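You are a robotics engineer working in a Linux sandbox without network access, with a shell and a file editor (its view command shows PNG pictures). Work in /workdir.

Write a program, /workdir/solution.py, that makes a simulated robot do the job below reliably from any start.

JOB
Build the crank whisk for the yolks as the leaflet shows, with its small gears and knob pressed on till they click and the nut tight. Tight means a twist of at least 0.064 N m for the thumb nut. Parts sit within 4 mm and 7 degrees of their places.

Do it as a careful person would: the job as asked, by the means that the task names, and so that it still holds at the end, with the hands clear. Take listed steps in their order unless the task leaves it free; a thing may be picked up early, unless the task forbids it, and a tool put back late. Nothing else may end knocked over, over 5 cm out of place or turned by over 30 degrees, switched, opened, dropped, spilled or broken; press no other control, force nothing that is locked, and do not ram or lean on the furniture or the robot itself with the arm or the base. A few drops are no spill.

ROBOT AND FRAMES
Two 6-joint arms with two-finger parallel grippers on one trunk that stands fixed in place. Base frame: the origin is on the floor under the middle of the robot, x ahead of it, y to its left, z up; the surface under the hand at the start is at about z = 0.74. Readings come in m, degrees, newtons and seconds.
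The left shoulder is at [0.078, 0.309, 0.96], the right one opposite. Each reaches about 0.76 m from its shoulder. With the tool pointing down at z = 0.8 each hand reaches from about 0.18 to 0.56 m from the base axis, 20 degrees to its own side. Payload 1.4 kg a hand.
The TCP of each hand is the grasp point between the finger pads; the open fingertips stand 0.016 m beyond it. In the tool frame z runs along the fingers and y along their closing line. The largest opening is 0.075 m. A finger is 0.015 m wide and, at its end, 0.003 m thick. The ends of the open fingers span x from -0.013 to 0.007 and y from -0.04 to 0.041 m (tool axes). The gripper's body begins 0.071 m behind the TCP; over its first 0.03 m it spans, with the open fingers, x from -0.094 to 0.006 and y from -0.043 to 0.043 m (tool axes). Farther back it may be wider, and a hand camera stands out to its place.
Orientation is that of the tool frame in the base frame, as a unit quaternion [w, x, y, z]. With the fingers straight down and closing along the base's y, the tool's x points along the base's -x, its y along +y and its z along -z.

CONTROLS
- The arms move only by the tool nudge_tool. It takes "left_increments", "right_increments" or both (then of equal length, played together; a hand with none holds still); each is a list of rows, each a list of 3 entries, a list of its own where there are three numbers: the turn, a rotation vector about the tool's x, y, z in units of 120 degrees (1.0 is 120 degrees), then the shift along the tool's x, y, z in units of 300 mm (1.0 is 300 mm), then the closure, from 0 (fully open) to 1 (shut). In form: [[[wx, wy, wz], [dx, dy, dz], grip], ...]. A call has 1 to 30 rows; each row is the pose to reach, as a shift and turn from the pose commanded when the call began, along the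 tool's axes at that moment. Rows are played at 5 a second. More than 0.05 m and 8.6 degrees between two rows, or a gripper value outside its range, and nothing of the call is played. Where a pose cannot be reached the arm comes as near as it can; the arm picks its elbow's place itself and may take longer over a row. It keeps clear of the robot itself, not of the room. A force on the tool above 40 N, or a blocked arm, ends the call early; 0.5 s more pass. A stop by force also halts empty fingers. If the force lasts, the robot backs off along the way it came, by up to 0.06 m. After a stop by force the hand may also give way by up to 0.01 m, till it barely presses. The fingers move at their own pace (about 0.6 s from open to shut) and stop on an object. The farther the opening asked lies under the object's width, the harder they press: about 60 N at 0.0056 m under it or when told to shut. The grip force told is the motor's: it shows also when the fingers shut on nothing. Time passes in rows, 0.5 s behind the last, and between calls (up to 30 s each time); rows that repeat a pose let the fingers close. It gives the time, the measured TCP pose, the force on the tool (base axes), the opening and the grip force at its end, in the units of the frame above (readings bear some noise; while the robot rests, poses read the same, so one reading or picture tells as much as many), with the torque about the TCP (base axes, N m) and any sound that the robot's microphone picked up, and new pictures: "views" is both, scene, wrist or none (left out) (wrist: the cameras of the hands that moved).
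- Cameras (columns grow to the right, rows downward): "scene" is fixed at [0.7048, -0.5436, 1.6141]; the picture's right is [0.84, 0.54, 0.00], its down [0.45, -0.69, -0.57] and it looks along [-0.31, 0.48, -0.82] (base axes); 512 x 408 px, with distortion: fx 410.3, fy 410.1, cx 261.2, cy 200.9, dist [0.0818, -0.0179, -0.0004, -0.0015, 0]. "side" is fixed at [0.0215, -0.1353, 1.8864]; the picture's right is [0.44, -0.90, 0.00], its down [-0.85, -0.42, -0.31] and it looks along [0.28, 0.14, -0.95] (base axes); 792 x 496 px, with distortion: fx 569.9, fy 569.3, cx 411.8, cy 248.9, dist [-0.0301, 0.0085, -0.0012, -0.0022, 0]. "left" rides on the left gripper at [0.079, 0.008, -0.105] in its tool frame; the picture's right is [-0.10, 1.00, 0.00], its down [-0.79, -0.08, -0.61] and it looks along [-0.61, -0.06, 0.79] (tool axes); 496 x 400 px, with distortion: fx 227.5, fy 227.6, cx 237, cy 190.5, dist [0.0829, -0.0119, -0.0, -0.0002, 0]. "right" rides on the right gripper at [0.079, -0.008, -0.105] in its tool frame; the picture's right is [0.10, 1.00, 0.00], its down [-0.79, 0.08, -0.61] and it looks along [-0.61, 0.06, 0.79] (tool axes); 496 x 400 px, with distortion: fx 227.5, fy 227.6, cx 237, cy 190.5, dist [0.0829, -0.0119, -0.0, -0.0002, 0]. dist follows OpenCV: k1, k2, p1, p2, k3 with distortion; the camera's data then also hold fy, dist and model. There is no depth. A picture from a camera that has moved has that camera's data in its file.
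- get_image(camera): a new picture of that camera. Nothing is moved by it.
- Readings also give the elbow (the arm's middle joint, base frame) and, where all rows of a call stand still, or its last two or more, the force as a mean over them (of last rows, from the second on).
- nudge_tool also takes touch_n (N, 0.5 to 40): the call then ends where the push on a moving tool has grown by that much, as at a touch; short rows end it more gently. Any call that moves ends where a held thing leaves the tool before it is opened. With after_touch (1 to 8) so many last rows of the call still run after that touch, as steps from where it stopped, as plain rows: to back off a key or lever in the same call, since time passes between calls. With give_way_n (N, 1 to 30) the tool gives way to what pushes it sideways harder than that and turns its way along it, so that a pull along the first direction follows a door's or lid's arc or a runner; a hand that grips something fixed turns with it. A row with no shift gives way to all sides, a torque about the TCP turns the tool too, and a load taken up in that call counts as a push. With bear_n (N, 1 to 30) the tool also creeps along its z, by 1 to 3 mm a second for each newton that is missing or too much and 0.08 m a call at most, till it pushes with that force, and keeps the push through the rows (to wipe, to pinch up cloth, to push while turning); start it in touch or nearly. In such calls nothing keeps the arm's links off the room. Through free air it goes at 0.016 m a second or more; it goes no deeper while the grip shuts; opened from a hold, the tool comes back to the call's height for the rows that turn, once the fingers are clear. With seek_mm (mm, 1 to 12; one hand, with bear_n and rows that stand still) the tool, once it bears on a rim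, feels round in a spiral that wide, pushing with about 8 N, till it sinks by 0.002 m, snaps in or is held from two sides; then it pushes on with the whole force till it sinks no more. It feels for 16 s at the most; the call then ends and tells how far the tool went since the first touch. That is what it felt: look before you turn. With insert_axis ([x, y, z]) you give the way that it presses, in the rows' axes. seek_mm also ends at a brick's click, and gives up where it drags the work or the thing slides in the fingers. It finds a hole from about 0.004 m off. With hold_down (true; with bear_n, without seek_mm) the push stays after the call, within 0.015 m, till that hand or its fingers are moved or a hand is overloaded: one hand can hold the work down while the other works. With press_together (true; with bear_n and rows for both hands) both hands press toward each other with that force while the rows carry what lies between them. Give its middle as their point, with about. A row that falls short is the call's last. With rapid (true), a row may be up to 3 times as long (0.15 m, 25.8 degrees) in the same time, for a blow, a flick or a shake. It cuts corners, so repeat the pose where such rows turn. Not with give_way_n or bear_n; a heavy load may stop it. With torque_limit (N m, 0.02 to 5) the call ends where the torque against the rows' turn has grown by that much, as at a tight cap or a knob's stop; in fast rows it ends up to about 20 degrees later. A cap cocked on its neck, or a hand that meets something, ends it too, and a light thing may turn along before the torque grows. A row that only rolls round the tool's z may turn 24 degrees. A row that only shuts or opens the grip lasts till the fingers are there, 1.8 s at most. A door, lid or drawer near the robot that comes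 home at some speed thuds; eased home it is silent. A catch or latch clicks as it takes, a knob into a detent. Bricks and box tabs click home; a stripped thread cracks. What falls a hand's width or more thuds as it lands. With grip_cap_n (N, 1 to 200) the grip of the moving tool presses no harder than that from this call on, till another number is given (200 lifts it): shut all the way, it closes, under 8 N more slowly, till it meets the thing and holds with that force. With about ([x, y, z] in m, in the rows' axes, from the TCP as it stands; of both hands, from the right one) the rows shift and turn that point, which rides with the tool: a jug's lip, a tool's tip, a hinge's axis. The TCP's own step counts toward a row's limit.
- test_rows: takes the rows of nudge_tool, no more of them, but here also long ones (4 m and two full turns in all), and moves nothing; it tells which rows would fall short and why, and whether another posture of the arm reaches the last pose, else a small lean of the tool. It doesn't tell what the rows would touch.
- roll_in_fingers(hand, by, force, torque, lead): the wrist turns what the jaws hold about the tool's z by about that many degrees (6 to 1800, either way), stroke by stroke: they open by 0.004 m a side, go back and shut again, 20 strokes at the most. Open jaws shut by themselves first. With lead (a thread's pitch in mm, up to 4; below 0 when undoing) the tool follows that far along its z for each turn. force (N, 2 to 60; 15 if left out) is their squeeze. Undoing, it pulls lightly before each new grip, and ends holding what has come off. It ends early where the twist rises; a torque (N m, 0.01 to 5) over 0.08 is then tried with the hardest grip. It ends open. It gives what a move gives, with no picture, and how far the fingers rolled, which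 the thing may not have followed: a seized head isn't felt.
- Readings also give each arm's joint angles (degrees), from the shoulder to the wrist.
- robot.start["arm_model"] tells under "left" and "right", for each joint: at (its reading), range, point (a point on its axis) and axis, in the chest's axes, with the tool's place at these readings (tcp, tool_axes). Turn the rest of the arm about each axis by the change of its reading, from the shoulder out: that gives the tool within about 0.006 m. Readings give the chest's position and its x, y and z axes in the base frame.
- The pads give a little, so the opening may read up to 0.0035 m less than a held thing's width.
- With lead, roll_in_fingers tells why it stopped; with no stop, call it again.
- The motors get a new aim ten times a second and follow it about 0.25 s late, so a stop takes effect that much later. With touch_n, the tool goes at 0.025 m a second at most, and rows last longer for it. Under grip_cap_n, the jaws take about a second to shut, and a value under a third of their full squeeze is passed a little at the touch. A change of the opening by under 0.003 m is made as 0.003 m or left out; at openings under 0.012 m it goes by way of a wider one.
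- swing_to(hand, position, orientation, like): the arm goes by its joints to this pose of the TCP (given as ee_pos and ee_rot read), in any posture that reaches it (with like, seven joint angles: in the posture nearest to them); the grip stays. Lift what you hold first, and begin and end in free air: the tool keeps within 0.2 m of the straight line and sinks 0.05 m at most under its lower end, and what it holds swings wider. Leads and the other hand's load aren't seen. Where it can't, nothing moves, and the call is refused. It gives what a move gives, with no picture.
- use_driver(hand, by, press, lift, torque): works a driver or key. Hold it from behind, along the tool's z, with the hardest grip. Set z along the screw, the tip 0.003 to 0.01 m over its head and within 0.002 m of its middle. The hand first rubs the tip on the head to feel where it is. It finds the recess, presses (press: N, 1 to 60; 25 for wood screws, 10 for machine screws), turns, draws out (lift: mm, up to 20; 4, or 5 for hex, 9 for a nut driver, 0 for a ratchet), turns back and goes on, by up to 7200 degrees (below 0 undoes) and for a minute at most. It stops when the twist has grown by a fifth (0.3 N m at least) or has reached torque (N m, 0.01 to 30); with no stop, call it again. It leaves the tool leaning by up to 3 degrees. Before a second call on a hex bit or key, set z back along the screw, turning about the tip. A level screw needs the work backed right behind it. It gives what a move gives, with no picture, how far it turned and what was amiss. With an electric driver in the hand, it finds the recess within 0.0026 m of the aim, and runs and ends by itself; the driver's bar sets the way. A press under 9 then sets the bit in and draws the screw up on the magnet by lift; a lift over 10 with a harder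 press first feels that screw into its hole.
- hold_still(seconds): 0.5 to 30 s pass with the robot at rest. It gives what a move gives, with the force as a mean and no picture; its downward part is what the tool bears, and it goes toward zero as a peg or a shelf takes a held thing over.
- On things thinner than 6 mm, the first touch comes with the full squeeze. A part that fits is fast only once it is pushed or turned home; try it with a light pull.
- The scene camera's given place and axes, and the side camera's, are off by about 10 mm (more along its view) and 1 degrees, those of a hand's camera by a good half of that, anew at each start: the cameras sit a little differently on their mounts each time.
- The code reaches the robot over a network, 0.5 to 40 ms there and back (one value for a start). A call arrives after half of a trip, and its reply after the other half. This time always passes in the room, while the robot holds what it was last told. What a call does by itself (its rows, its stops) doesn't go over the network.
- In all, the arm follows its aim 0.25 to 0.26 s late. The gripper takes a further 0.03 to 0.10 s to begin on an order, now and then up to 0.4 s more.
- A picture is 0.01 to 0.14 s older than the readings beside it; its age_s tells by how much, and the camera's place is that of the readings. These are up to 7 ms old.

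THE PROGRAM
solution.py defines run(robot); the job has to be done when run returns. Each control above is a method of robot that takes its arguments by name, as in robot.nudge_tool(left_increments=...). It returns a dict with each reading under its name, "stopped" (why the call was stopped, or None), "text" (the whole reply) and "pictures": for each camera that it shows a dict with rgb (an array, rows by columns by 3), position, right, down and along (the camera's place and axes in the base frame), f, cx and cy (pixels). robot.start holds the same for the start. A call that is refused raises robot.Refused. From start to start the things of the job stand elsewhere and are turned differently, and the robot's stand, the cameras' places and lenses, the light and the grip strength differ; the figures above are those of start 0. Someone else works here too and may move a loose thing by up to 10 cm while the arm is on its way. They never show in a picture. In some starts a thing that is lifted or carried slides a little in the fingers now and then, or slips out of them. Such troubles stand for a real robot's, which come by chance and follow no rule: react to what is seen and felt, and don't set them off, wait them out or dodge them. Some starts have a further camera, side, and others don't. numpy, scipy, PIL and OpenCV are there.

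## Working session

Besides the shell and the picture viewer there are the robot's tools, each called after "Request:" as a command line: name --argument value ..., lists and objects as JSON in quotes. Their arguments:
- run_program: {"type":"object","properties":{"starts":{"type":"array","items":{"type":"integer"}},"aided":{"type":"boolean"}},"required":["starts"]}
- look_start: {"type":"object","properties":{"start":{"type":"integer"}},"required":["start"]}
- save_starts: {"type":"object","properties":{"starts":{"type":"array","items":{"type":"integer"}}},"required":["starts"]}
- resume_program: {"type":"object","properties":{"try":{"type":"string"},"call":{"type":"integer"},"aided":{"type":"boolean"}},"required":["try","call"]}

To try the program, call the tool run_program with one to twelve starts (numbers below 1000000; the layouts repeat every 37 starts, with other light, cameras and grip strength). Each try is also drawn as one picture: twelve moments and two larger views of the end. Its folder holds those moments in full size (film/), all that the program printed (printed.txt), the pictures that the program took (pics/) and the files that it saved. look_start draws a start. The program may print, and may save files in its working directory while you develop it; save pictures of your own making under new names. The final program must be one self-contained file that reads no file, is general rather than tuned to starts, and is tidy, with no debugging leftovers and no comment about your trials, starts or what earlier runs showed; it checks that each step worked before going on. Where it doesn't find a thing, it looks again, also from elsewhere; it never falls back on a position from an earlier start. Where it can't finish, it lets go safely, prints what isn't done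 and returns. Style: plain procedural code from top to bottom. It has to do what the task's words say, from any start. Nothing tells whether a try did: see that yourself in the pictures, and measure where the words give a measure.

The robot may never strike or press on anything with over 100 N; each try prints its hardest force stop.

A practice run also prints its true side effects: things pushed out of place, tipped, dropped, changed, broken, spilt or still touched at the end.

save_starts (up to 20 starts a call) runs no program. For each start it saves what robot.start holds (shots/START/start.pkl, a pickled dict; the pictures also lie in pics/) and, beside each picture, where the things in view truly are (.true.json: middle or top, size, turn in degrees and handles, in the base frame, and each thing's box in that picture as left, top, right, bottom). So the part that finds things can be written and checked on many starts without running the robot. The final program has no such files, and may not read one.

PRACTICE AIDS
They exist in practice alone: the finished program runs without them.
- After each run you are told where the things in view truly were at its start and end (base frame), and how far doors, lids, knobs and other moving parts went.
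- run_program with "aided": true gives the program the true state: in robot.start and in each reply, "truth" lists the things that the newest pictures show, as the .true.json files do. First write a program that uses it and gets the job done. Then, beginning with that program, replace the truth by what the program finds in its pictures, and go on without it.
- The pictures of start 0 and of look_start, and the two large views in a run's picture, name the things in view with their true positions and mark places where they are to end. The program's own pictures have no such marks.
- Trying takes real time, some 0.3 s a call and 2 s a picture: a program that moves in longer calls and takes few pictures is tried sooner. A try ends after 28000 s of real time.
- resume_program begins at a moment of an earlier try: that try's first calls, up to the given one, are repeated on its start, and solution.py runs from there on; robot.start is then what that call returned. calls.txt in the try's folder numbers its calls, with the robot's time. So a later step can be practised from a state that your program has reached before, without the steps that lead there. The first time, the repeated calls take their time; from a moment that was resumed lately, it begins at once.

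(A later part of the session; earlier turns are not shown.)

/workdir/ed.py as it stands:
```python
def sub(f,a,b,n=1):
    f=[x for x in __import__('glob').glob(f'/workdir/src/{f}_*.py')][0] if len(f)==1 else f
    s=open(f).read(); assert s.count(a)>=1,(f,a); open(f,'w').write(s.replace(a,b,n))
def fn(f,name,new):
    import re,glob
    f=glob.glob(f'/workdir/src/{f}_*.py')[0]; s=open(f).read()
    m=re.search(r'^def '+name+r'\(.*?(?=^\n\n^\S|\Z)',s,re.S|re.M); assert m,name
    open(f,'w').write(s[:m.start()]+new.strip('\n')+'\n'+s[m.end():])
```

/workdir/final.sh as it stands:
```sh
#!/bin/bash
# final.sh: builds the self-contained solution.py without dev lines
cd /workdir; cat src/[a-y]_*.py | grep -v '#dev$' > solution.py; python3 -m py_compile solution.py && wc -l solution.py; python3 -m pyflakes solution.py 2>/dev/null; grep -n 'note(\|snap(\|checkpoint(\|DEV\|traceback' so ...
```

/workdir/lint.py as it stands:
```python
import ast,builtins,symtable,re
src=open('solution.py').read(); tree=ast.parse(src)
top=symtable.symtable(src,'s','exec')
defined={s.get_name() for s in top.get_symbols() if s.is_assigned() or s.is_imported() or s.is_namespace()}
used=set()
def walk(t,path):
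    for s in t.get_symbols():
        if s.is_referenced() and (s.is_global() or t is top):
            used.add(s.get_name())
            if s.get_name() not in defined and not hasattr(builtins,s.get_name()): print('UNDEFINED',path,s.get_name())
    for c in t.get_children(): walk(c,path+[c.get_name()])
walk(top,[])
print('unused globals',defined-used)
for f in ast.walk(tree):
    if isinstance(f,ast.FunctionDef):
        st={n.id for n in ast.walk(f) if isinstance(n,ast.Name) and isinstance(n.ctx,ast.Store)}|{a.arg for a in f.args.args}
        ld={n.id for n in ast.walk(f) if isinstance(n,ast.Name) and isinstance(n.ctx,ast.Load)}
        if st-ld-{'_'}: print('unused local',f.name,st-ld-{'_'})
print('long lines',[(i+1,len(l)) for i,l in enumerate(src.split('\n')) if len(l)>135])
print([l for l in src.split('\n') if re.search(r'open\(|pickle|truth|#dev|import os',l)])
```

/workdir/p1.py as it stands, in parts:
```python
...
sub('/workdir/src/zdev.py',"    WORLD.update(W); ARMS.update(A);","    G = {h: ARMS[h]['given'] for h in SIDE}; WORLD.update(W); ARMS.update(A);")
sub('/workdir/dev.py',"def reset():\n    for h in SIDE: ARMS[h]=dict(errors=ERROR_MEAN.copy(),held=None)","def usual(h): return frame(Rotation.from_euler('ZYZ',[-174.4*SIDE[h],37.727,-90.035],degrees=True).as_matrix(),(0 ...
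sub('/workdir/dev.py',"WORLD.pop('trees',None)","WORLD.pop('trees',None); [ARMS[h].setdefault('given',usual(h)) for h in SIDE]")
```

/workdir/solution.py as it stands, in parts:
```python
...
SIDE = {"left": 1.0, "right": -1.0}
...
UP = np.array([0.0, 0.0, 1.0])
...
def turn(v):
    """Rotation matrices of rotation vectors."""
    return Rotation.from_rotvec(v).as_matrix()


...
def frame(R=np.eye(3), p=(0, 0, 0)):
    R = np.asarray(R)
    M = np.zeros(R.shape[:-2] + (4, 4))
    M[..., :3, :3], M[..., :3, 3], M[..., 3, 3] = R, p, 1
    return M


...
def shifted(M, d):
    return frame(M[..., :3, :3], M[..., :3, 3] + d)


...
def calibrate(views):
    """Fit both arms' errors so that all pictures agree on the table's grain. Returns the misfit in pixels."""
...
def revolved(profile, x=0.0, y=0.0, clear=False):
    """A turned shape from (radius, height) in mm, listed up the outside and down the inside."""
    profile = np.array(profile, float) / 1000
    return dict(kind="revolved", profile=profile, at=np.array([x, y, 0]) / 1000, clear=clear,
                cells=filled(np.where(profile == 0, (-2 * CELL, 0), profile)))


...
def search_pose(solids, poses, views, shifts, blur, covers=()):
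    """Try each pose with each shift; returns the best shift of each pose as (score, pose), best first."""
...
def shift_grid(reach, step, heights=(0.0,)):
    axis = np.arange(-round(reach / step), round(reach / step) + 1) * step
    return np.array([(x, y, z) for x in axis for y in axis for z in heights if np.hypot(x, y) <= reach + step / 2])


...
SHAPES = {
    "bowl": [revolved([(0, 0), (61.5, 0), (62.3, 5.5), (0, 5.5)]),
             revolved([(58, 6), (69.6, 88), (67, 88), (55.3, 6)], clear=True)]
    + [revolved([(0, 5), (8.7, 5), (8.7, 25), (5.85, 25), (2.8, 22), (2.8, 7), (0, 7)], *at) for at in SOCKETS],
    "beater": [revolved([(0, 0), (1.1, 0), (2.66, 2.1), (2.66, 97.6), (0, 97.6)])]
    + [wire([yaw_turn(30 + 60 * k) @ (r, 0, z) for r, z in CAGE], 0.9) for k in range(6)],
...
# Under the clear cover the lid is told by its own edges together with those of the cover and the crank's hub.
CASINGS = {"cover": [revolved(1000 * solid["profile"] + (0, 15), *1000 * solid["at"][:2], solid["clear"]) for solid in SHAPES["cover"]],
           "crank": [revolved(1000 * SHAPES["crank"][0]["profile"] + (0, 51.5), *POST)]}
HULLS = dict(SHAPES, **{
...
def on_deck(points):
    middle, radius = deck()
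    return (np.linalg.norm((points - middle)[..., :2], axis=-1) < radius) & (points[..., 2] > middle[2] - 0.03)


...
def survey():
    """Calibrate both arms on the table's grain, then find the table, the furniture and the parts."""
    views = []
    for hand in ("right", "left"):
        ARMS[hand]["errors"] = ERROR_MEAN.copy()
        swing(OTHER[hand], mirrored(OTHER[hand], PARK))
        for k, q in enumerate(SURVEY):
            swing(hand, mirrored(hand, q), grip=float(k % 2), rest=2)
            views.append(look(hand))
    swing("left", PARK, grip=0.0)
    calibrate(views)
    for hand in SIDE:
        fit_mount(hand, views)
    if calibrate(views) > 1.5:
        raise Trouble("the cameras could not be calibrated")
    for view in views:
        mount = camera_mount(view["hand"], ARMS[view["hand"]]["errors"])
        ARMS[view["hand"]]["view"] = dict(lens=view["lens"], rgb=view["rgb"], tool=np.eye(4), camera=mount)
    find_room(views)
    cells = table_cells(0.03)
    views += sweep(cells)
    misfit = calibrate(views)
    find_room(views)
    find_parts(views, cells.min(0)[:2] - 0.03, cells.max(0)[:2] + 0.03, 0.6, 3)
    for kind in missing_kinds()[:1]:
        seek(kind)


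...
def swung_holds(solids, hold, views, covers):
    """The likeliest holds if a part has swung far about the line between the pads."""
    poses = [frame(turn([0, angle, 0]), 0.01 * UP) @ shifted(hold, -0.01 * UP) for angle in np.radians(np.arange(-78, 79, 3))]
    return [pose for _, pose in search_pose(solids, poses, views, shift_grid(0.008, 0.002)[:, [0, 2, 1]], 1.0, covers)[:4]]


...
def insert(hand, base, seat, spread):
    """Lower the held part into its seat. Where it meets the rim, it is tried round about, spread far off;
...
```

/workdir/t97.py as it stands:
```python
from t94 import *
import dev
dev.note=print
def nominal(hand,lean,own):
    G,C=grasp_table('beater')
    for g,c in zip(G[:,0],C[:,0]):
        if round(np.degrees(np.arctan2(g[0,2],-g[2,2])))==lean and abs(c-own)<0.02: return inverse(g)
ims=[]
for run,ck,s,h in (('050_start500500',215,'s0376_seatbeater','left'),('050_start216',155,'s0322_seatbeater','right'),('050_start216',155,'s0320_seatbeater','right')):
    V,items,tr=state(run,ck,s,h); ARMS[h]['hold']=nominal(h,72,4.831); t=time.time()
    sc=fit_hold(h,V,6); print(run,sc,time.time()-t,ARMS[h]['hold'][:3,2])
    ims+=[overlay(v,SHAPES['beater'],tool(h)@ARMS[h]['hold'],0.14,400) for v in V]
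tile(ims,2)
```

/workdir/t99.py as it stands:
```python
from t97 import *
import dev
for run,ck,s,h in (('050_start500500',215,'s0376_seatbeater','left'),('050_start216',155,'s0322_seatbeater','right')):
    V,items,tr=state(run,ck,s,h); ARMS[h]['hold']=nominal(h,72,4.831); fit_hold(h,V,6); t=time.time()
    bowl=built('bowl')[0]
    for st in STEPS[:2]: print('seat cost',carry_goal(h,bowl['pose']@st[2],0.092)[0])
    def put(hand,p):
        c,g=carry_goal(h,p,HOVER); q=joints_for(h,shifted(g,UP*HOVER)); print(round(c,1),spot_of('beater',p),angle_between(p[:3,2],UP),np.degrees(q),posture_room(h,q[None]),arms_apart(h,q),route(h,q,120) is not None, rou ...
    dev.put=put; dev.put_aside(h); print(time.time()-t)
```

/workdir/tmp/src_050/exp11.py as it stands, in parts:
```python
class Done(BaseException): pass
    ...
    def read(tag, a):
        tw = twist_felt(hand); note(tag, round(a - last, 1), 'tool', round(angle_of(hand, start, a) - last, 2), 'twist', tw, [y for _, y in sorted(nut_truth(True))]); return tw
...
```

```bash
cd /workdir && cat src/b_calib.py; grep -n "on_level\|wire(" src/[a-y]_*.py; ls src/[a-y]_*.py; grep -n "squeeze" src/*.py
```

```text
# A finger's outline as its camera sees it (x, outward from the pad, z), and its convex pieces.
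FINGER_OUTLINE = np.array([(6.34, 23.68, -52.46), (6.02, 7.42, -13.11), (5.77, 2.7, 14.32), (5.78, 0.14, 14.32),
                           (-4.7, -0.05, 14.35), (-18.17, 0.11, 0.15), (-40.43, 1.5, -25.84)]) / 1000
FINGER_SECTIONS = np.array([(14.4, -4.8, 2.7), (0, -18.3, 5.2), (-13.1, -29.8, 7.4), (-26, -41, 12.8),
                            (-43, -60, 19.8), (-52.5, -80, 23.7), (-58, -94, 24.5), (-71, -94, 24.5)]) / 1000


def project(view, points):
    """Pixels of points given in the base frame."""
    lens, C = view["lens"], view["camera"]
    X = (points - C[:3, 3]) @ C[:3, :3]
    xy = X[..., :2] / np.maximum(X[..., 2:], 1e-3)
    r = np.minimum((xy * xy).sum(-1, keepdims=True), 3.0)
    k1, k2 = lens["dist"][:2]
    return xy * (1 + k1 * r + k2 * r * r) * (lens["f"], lens["fy"]) + (lens["cx"], lens["cy"])


def rays(view, pixels):
    """Directions in the base frame of the rays through pixels."""
    lens = view["lens"]
    seen = (np.asarray(pixels, float) - (lens["cx"], lens["cy"])) / (lens["f"], lens["fy"])
    xy, (k1, k2) = seen, lens["dist"][:2]
    for _ in range(8):
        r = (xy * xy).sum(-1, keepdims=True)
        xy = seen / (1 + k1 * r + k2 * r * r)
    return unit(np.concatenate([xy, np.ones_like(xy[..., :1])], -1)) @ view["camera"][:3, :3].T


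def on_level(view, pixels, z):
    d, eye = rays(view, pixels), view["camera"][:3, 3]
    return eye + d * (z - eye[2]) / np.minimum(d[..., 2:], -1e-3)


def sample(image, pixels):
    pixels = np.asarray(pixels, np.float32)
    flat = pixels.reshape(-1, 2)
    padded = np.pad(flat, ((0, 1024 - len(flat) % 1024), (0, 0)))
    values = cv2.remap(image, padded.reshape(-1, 1024, 2), None, cv2.INTER_LINEAR)
    return values.reshape((-1,) + image.shape[2:])[:len(flat)].reshape(pixels.shape[:-1] + image.shape[2:])


def finger_piece(k, side, gap, depth=1.0):
    """Corners of the k-th slice of a finger, no farther back than depth."""
    return np.array([(x, side * (gap / 2 + y), z) for z, back, thick in FINGER_SECTIONS[k:k + 2]
                     for x in (0.006, max(back, -depth)) for y in (0, thick)])


def clear_area(view, margin=2, depth=1.0):
    """1 where the picture is not covered by the hand's own gripper."""
    own = dict(lens=view["lens"], camera=inverse(view["tool"]) @ view["camera"])
    pieces = [finger_piece(k, side, view["gap"], depth) for k in range(7) for side in (-1, 1)]
    pieces.append([(x, y, z) for x in (-0.09, 0.008) for y in (-0.052, 0.052) for z in (-0.11, -0.075)])
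    reach = max(0.026 + view["gap"] / 2, 0.04)
    pieces.append([(x, y, z) for x in (-0.02, 0.008) for y in (-reach, reach) for z in (-0.08, -0.062)])
    mask = np.zeros(view["rgb"].shape[:2], np.uint8)
    for corners in map(np.array, pieces):
        pixels = project(own, ((corners[:, None] + corners[None]) / 2).reshape(-1, 3))
        cv2.fillConvexPoly(mask, cv2.convexHull(np.round(pixels).astype(np.int32)), 1)
    mask = cv2.dilate(mask, cv2.getStructuringElement(cv2.MORPH_ELLIPSE, (2 * margin + 1, 2 * margin + 1)))
    mask[:2] = mask[-2:] = mask[:, :2] = mask[:, -2:] = 1
    return 1 - mask.astype(np.float32)


def make_view(hand, picture):
    arm = ARMS[hand]
    view = dict(hand=hand, rgb=picture["rgb"], lens={k: picture[k] for k in ("f", "fy", "cx", "cy", "dist")},
                q=arm["q"].copy(), play=arm["play"].copy(), gap=arm["gap"])
    locate_view(view)
    return view


def locate_view(view):
    hand = view["hand"]
    view["tool"] = true_tool(hand, view["q"], view["play"])
    view["camera"] = view["tool"] @ camera_mount(hand, ARMS[hand]["errors"])
    view["clear"] = clear_area(view, 2 if "mount" in ARMS[hand] else 14)


def look(hand):
    """A new picture of a hand's camera, with its true pose."""
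    reply = WORLD["robot"].get_image(camera=hand)
    ARMS[hand]["q"] = read_joints(hand, reply)
    listen(reply)
    return make_view(hand, reply["pictures"][hand])


def fit_mount(hand, views):
    """Find how the camera sits on its hand from the outline of the open fingers."""
    views = [v for v in views if v["hand"] == hand and v["gap"] > 0.07]
    grey = np.percentile([v["rgb"].mean(-1) for v in views], 65, axis=0).astype(np.float32)
    points, tangents, sides = [], [], []
    for side in (-1, 1):
        corners = FINGER_OUTLINE * (1, side, 1) + (0, side * 0.0375, 0)
        for a, b, count in zip(corners, corners[1:], (16, 12, 1, 3, 8, 8)):
            for share in 0.1 + 0.8 * (np.arange(count) + 0.5) / count:
                points.append(a + (b - a) * share), tangents.append(unit(b - a)), sides.append([side])
    points, tangents = np.array(points), np.array(tangents)

    def pixels(mount, at=points):
        return project(dict(lens=views[0]["lens"], camera=camera_mount(hand, np.r_[np.zeros(12), mount])), at)

    mount = start = ARMS[hand]["errors"][12:18]
    prior = np.diag(np.array([2e-3] * 3 + [0.01] * 3) ** -2.0)
    for reach in (9, 6, 4, 3, 2, 2):
        spots = pixels(mount)
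        along = unit(pixels(mount, points + 1e-4 * tangents) - spots)
        normals = np.c_[-along[:, 1], along[:, 0]] * sides
        offsets = np.arange(-reach - 2, reach + 2.01, 0.1)
        rise = gaussian_filter1d(sample(grey, spots[:, None] + normals[:, None] * offsets[:, None]), 7, 1, order=1)
        miss = offsets[20:-20][rise[:, 20:-20].argmax(1)]
        J = np.stack([((pixels(mount + d) - spots) * normals).sum(1) / 1e-6 for d in 1e-6 * np.eye(6)], 1)
        weight = 1 / (0.25 + (3 * miss / reach) ** 2 / 2)
        normal = J.T @ (J * weight[:, None])
        mount = mount + np.linalg.solve(normal + prior, J.T @ (miss * weight) + prior @ (start - mount))
    ARMS[hand]["mount"] = mount, normal
    return float(np.median(np.abs(miss)))


def table_features(view):
    """Features of the bare table top in a picture laid flat, as rays in the camera's frame."""
    C = view["camera"]
    height = C[2, 3] - TABLE
    step = height / 260
    axis = step * np.arange(-450, 450)
    grid = np.stack(np.broadcast_arrays(C[0, 3] + axis[None], C[1, 3] + axis[:, None], TABLE), -1)
    coarse = grid[::10, ::10]
    seen = sample(view["clear"], project(view, coarse)) > 0.99
    seen &= np.linalg.norm(coarse - C[:3, 3], axis=-1) < 2 * height
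    rows, columns = np.nonzero(seen)
    if len(rows) < 30:
        return None
    grid = grid[10 * rows.min():10 * rows.max() + 10, 10 * columns.min():10 * columns.max() + 10]
    pixels = project(view, grid)
    colour = np.log(sample(view["rgb"], pixels).astype(np.float32) + 8)
    grey = colour.mean(-1)
    tint = cv2.GaussianBlur(colour - grey[..., None], (0, 0), 1.5)
    bare = (sample(view["clear"], pixels) > 0.99) & (np.linalg.norm(grid - C[:3, 3], axis=-1) < 2 * height)
    bare &= (np.abs(tint).max(-1) < 0.22) & (np.abs(tint[..., 1]) < 0.06) & (grey > np.log(45))
    bare = cv2.erode(bare.astype(np.uint8), np.ones((7, 7)))
    weight = bare.astype(np.float32)
    smooth = cv2.GaussianBlur(grey * weight, (0, 0), 8) / (cv2.GaussianBlur(weight, (0, 0), 8) + 1e-4)
    grain = np.clip(128 + 500 * (grey - smooth) * weight, 0, 255).astype(np.uint8)
    sift = cv2.SIFT_create(700, contrastThreshold=0.02, enable_precise_upscale=True)
    spots, codes = sift.detectAndCompute(grain, cv2.erode(bare, np.ones((7, 7))))
    if len(spots) < 12:
        return None
    points = grid[0, 0] + step * np.array([s.pt + (0,) for s in spots])
    return dict(points=points[:, :2], codes=codes, rays=unit((points - C[:3, 3]) @ C[:3, :3]), step=step)


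def match_features(a, b):
    """Pairs of rays of two pictures that meet on the table."""
    near = np.linalg.norm(a["points"][:, None] - b["points"][None], axis=-1) < 0.08
    if near.any(1).sum() < 12:
        return None
    unlike = (a["codes"] ** 2).sum(1)[:, None] + (b["codes"] ** 2).sum(1) - 2 * a["codes"] @ b["codes"].T
    best = np.argsort(unlike, 1)[:, :2]
    index = np.arange(len(best))
    good = near[index, best[:, 0]] & (unlike[index, best[:, 0]] < 0.56 * unlike[index, best[:, 1]])
    i, j = index[good], best[good, 0]
    if len(i) < 10:
        return None
    H, fits = cv2.findHomography(1000 * a["points"][i], 1000 * b["points"][j], cv2.RANSAC,
                                 1300 * max(a["step"], b["step"]))
    if H is None or fits.sum() < 10:
        return None
    keep = np.flatnonzero(fits)
    keep = keep[np.linspace(0, len(keep) - 1, min(len(keep), 30)).astype(int)]
    return a["rays"][i[keep]], b["rays"][j[keep]]


def table_hits(cameras, directions):
    """Where rays meet the table, their lengths, and how a camera's twist moves these points."""
    d = np.einsum("nij,nj->ni", cameras[:, :3, :3], directions)
    length = (TABLE - cameras[:, 2, 3]) / d[:, 2]
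    slide = np.eye(3)[:2] - (d[:, :2] / d[:, 2:])[:, :, None] * UP
    swing = np.cross(np.eye(3), (d * length[:, None])[:, None]).transpose(0, 2, 1)
    return cameras[:, :2, 3] + d[:, :2] * length[:, None], length, np.concatenate([slide, slide @ swing], -1)


def calibrate(views):
    """Fit both arms' errors so that all pictures agree on the table's grain. Returns the misfit in pixels."""
    for view in views:
        if "features" not in view:
            view["features"] = table_features(view)
    views = [v for v in views if v["features"] is not None]
    links = []
    for i, view in enumerate(views):
        known = view.setdefault("matches", {})
        for j, other in enumerate(views[:i]):
            if id(other) not in known:
                known[id(other)] = match_features(view["features"], other["features"])
            if known[id(other)] is not None:
                links += [(i, j, a, b) for a, b in zip(*known[id(other)])]
    if len(links) < 100:
        return np.inf
    first, second, first_rays, second_rays = map(np.array, zip(*links))
    n = len(views)
    q, play = np.array([v["q"] for v in views]), np.array([v["play"] for v in views])
    owned = {hand: np.array([v["hand"] == hand for v in views]) for hand in SIDE}
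    spread = np.r_[ERROR_SPREAD, ERROR_SPREAD, np.tile([3e-4] * 3 + [8e-4] * 3, n)]
    mean = np.r_[ERROR_MEAN, ERROR_MEAN, np.zeros(6 * n)]
    x = np.r_[ARMS["left"]["errors"], ARMS["right"]["errors"], np.zeros(6 * n)]
    columns = np.concatenate([6 * first[:, None] + np.arange(6), 6 * second[:, None] + np.arange(6)], 1)
    for tolerance in (20, 5, 2, 1, 0.5, 0.5, 0.5):
        cameras, chain = np.zeros((n, 4, 4)), np.zeros((n, 6, 46))
        normal, slope = np.eye(len(x)), (x - mean) / spread
        for at, hand in zip((0, 23), SIDE):
            mine, e = owned[hand], x[at:at + 23]
            if mine.any():
                poses = [true_tool(hand, q[mine], play[mine], e + d) @ camera_mount(hand, e + d)
                         for d in np.r_[np.zeros((1, 23)), 1e-6 * np.eye(23)]]
                cameras[mine] = poses[0]
                chain[mine, :, at:at + 23] = np.stack([twist_between(poses[0], M) for M in poses[1:]], -1) / 1e-6
            if "mount" in ARMS[hand]:
                seen, weight = ARMS[hand]["mount"]
                block, scale = slice(at + 12, at + 18), ERROR_SPREAD[12:18]
                normal[block, block] += weight * scale * scale[:, None]
                slope[block] += scale * (weight @ (e[12:18] - seen))
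        cameras = nudged(cameras, x[46:].reshape(n, 6))
        a, length_a, moves_a = table_hits(cameras[first], first_rays)
        b, length_b, moves_b = table_hits(cameras[second], second_rays)
        pixel = np.hypot(length_a, length_b) / 227
        misfit = np.linalg.norm(a - b, axis=1) / pixel
        weight = 2 / pixel / np.hypot(1, misfit / tolerance)
        entries = np.concatenate([moves_a, -moves_b], -1) * weight[:, None, None]
        J = csr_matrix((entries.ravel(), columns.repeat(2, 0).ravel(), np.arange(0, entries.size + 1, 12)),
                       shape=(2 * len(a), 6 * n))
        G = np.c_[chain.reshape(-1, 46), np.eye(6 * n)] * spread
        normal += G.T @ ((J.T @ J) @ G)
        slope += G.T @ (J.T @ ((a - b) * weight[:, None]).ravel())
        x = x - spread * np.linalg.solve(normal, slope)
    ARMS["left"]["errors"], ARMS["right"]["errors"] = x[:23], x[23:46]
    WORLD["doubt"] = np.linalg.inv(normal)[:46, :46] * spread[:46] * spread[:46, None]
    for view, twist in zip(views, x[46:].reshape(n, 6)):
        locate_view(view)
        view["camera"] = nudged(view["camera"], twist)
    return float(np.median(misfit))
src/b_calib.py:31:def on_level(view, pixels, z):
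src/c_fit.py:27:def wire(path, radius):
src/d_parts.py:44:    + [wire([yaw_turn(30 + 60 * k) @ (r, 0, z) for r, z in CAGE], 0.9) for k in range(6)],
src/a_arm.py
src/b_calib.py
src/c_fit.py
src/d_parts.py
src/e_space.py
src/f_find.py
src/g_look.py
src/h_grip.py
src/i_carry.py
src/j_seat.py
src/k_fit.py
src/l_nut.py
src/m_job.py
src/a_arm.py:242:    arm.update(q=q, gap=reply[hand + "_finger_gap"], squeeze=reply[hand + "_finger_force"],
src/i_carry.py:148:    note("gripped", kind, "gap", 1000 * arm["gap"], arm["squeeze"], "off", 1000 * (tool(hand) - goal)[:3, 3])  #dev
```

```bash
cd /workdir && cat > /tmp/e4.py <<'EOF'
import sys,re; sys.path.insert(0,'/workdir')
from ed import *
def drop(f,name):
    import glob
    f=glob.glob(f'/workdir/src/{f}_*.py')[0]; s=open(f).read()
    m=re.search(r'^def '+name+r'\(.*?(?=^def )',s,re.S|re.M); open('/workdir/dev.py','a').write(m[0]); open(f,'w').write(s[:m.start()]+s[m.end():])
drop('b','on_level')
sub('a','''squeeze=reply[hand + "_finger_force"],
               twist''','twist')
sub('i','arm["squeeze"], ','WORLD["reply"][hand + "_finger_force"], ')
sub('b','''spread[:46, None]
''','''spread[:46, None]  #dev
''')
sub('b','    return float(np.median(np.abs(miss)))\n','')
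sub('g','''    misfit = calibrate(views)
''','''    misfit = (  #dev
    calibrate(views)
    )  #dev
''')
sub('d','''CASINGS = {"cover": [revolved(1000 * solid["profile"] + (0, 15), *1000 * solid["at"][:2], solid["clear"]) for solid in SHAPES["cover"]],''','''CASINGS = {"cover": [revolved(1000 * solid["profile"] + (0, 15), *1000 * solid["at"][:2], solid["clear"])
                     for solid in SHAPES["cover"]],''')
sub('j','''    return [pose for _, pose in search_pose(solids, poses, views, shift_grid(0.008, 0.002)[:, [0, 2, 1]], 1.0, covers)[:4]]
''','''    slides = shift_grid(0.008, 0.002)[:, [0, 2, 1]]
    return [pose for _, pose in search_pose(solids, poses, views, slides, 1.0, covers)[:4]]
''')
sub('j','''    poses = [frame(turn([0, angle, 0]), 0.01 * UP) @ shifted(hold, -0.01 * UP) for angle in np.radians(np.arange(-78, 79, 3))]
''','''    poses = frame(turn(np.radians(np.arange(-78, 79, 3))[:, None] * (0, 1, 0)), 0.01 * UP) @ shifted(hold, -0.01 * UP)
''')
EOF
python3 /tmp/e4.py; ./final.sh; python3 lint.py; grep -n "rays(" solution.py; awk 'length>130' solution.py | wc -l
```

```text
2886 solution.py
unused globals {'run', 'wire', 'rays', 'k'}
long lines [(2217, 136)]
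['    """Where a camera sits on its hand: as the robot gives it or, with errors, in truth."""']
390:def rays(view, pixels):
491:    grid = np.stack(np.broadcast_arrays(C[0, 3] + axis[None], C[1, 3] + axis[:, None], TABLE), -1)
1210:    grid = np.stack(np.broadcast_arrays(xs[:, None], ys[None], 0.0), -1)
1252:    offsets = np.stack(np.broadcast_arrays(axis[:, None], axis[None]), -1)
8
```

```bash
cd /workdir && cat > /tmp/e5.py <<'EOF'
import sys,re; sys.path.insert(0,'/workdir')
exec(open('/tmp/e4.py').read().split("drop('b','on_level')")[0])
drop('b','rays')
EOF
python3 /tmp/e5.py; ./final.sh; python3 lint.py; awk 'length>130 {print NR": "$0}' solution.py; python3 t99.py | tail -9
```

```text
2875 solution.py
unused globals {'run', 'k', 'wire'}
long lines [(2206, 136)]
['    """Where a camera sits on its hand: as the robot gives it or, with errors, in truth."""']
287:     take_readings(WORLD["robot"].swing_to(hand=hand, position=list(reply[hand + "_ee_pos"]), orientation=list(reply[hand + "_ee_rot"]),
1874:         cost[(np.linalg.norm(handles - handles[best], axis=1) < 0.06) & (np.linalg.norm(posts - posts[best], axis=1) < 0.04)] += 0.1
1907:             effort, index, hand = min(cheapest("bowl", takes[h], grasp_costs(h, bowl, pose, HOVER, takes[h])) + (h,) for h in SIDE)
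2095:         releases += [(tilt / 3, set_down(kind, rest[:3, :3] @ turn([0, -np.radians(tilt), 0]), spot)) for tilt in (15, 30, 45, 60)]
2118:             return max(things, key=lambda thing: thing["trust"] + thing.get("shifts", 0) + 5 * on_deck(spot_of(kind, thing["pose"])))
2125:     leans = np.array([(180 * flip, pitch, roll) for flip in (0, 1) for pitch in range(-40, 41, 10) for roll in range(-30, 31, 10)])
2126:     inward = frame(turn([0, -np.pi / 2, 0]), (0.0187, 0, 0.039)) @ frame(Rotation.from_euler("ZYX", leans, degrees=True).as_matrix())
2206:         other = fit_pose(solids, search_pose(solids, others, views, shift_grid(0.001, 0.001), 1.0, covers)[0][1], views, spread, covers)
aside [np.float64(10.5), np.float64(10.6), np.float64(10.7)]
0.5 [0.46 0.18 0.76] 75.0 [-38.35  44.05  -0.91 -40.16  30.01 -72.33] [0.03] 0.39259270616063835 True True (np.float64(0.2540000000000001), np.float64(-0.4359999999999997), np.float64(0.7840000000000003))
1.1328163146972656
  hold beater 1.3282111257359908 [-53.84   0.51  64.99   3.07 -55.17   3.28] [0.68 1.29 1.32 1.32 1.33]
seat cost 106.92357137048661
seat cost 106.92357137048661
aside [np.float64(16.1), np.float64(16.2), np.float64(17.7)]
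1.1 [ 0.51 -0.2   0.77] 59.99999999999999 [ 35.34  30.86  24.72 -75.37 -40.62 100.96] [0.03] 0.24901025995856754 True True (np.float64(0.30200000000000016), np.float64(-0.48799999999999977), np.float64(0.7320000000000002))
1.2878823280334473
```

```bash
cd /workdir && cp solution.py /tmp/before.py && cat > /tmp/e6.py <<'EOF'
import sys; sys.path.insert(0,'/workdir')
from ed import *
sub('a','''swing_to(hand=hand, position=list(reply[hand + "_ee_pos"]), orientation=list(reply[hand + "_ee_rot"]),
''','''swing_to(hand=hand, position=list(reply[hand + "_ee_pos"]),
                                          orientation=list(reply[hand + "_ee_rot"]),
''')
sub('h','''< 0.06) & (np.linalg.norm(posts''','''< 0.06)
             & (np.linalg.norm(posts''')
sub('h','''HOVER, takes[h])) + (h,) for h in SIDE)''','''HOVER, takes[h])) + (h,)
                                      for h in SIDE)''')
sub('i','''spot)) for tilt in (15, 30, 45, 60)]''','''spot))
                     for tilt in (15, 30, 45, 60)]''')
sub('i','''thing.get("shifts", 0) + 5 * on_deck(''','''thing.get("shifts", 0)
                       + 5 * on_deck(''')
sub('i','''for flip in (0, 1) for pitch in range(-40, 41, 10) for roll''','''for flip in (0, 1)
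                      for pitch in range(-40, 41, 10) for roll''')
sub('i','''(0.0187, 0, 0.039)) @ frame(Rotation''','''(0.0187, 0, 0.039)) \\
        @ frame(Rotation''')
sub('j','''1.0, covers)[0][1], views, spread, covers)''','''1.0, covers)[0][1],
                         views, spread, covers)''')
EOF
python3 /tmp/e6.py; ./final.sh; python3 -c "
import ast;print(ast.dump(ast.parse(open('/tmp/before.py').read()))==ast.dump(ast.parse(open('solution.py').read())))"; cp solution.py tmp/final_051.py; cp -r src tmp/src_051; tail -135 solution.py | head -60; python3 -c "print([(n,n%37) for n in (301,1304,2307,310,4313,5316,319,7322,8325,328,10331,11334)])"
```

```text
2883 solution.py
True

def seen_seated(thing, base, seat):
    """Whether close pictures show a part right in its seat; it is looked at from new sides while they don't.
    A part that does not show there at all counts as missing again."""
    seen = False
    for _ in range(3):
        if sight_part(thing, base):
            seen = True
            if (np.abs(seat_error(thing, base, seat)) < (3.5, 3, 7, 6)).all():
                return True
    if not seen:
        forget(thing)
        raise Trouble(f"the {thing['kind']} is gone from its seat")
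    return False


def place_part(kind, base, seat):
    """Bring a part into its seat and let it go there."""
    held = [hand for hand in SIDE if ARMS[hand]["held"] is not None]
    if kind == "knob" and not held:
        square("crank", [(0.045, 0, -0.007), (0.035, 0, -0.007)], 0.0075, 10)
    hand = held[0] if held else fetch(kind, base["pose"] @ seat)
    thing = ARMS[hand]["held"]
    line_up(hand, base, seat)
    WORLD["clicked"] = False
    for spread in (0.002, 0.0035):
        aim(hand, base, seat)
        if insert(hand, base, seat, spread) < 3:
            break
    else:
        raise Trouble(f"the {kind} does not go into its seat")
    upright = angle_between(tool(hand)[:3, 2], -UP) < 38
    if kind in CLICKING and not click_home(hand, ARMS[hand]["hold"][:3, 3], 36 if upright else 8):
        raise Trouble(f"the {kind} has missed its seat")
    let_go(hand)
    thing.update(level=base["level"] + seat[2, 3], seat=seat)
    lift(hand, 0.04)


def seated(kind, seat):
    """The part that is in a seat, or None."""
    return next((thing for thing in built(kind) if np.array_equal(thing["seat"], seat)), None)


def fit_part(kind, bearer, seat):
    """One step of the leaflet: place a part unless it is there already, press it home if it is to click, and check it."""
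    if not built("bowl"):
        stand_bowl()
    base = built(bearer)[0]
    WORLD["step"] = kind, base, seat
    if seated(kind, seat) is None:
        place_part(kind, base, seat)
    thing = seated(kind, seat)
    home = seen_seated(thing, base, seat)
    for _ in range(2):
        if kind in CLICKING and not WORLD["clicked"]:
            tamp(thing)
            home = seen_seated(thing, base, seat)
    if not home or (kind in CLICKING and not WORLD["clicked"]):
        WORLD["undone"].append(f"the {kind} may not be home")
[(301, 5), (1304, 9), (2307, 13), (310, 14), (4313, 21), (5316, 25), (319, 23), (7322, 33), (8325, 0), (328, 32), (10331, 8), (11334, 12)]
```

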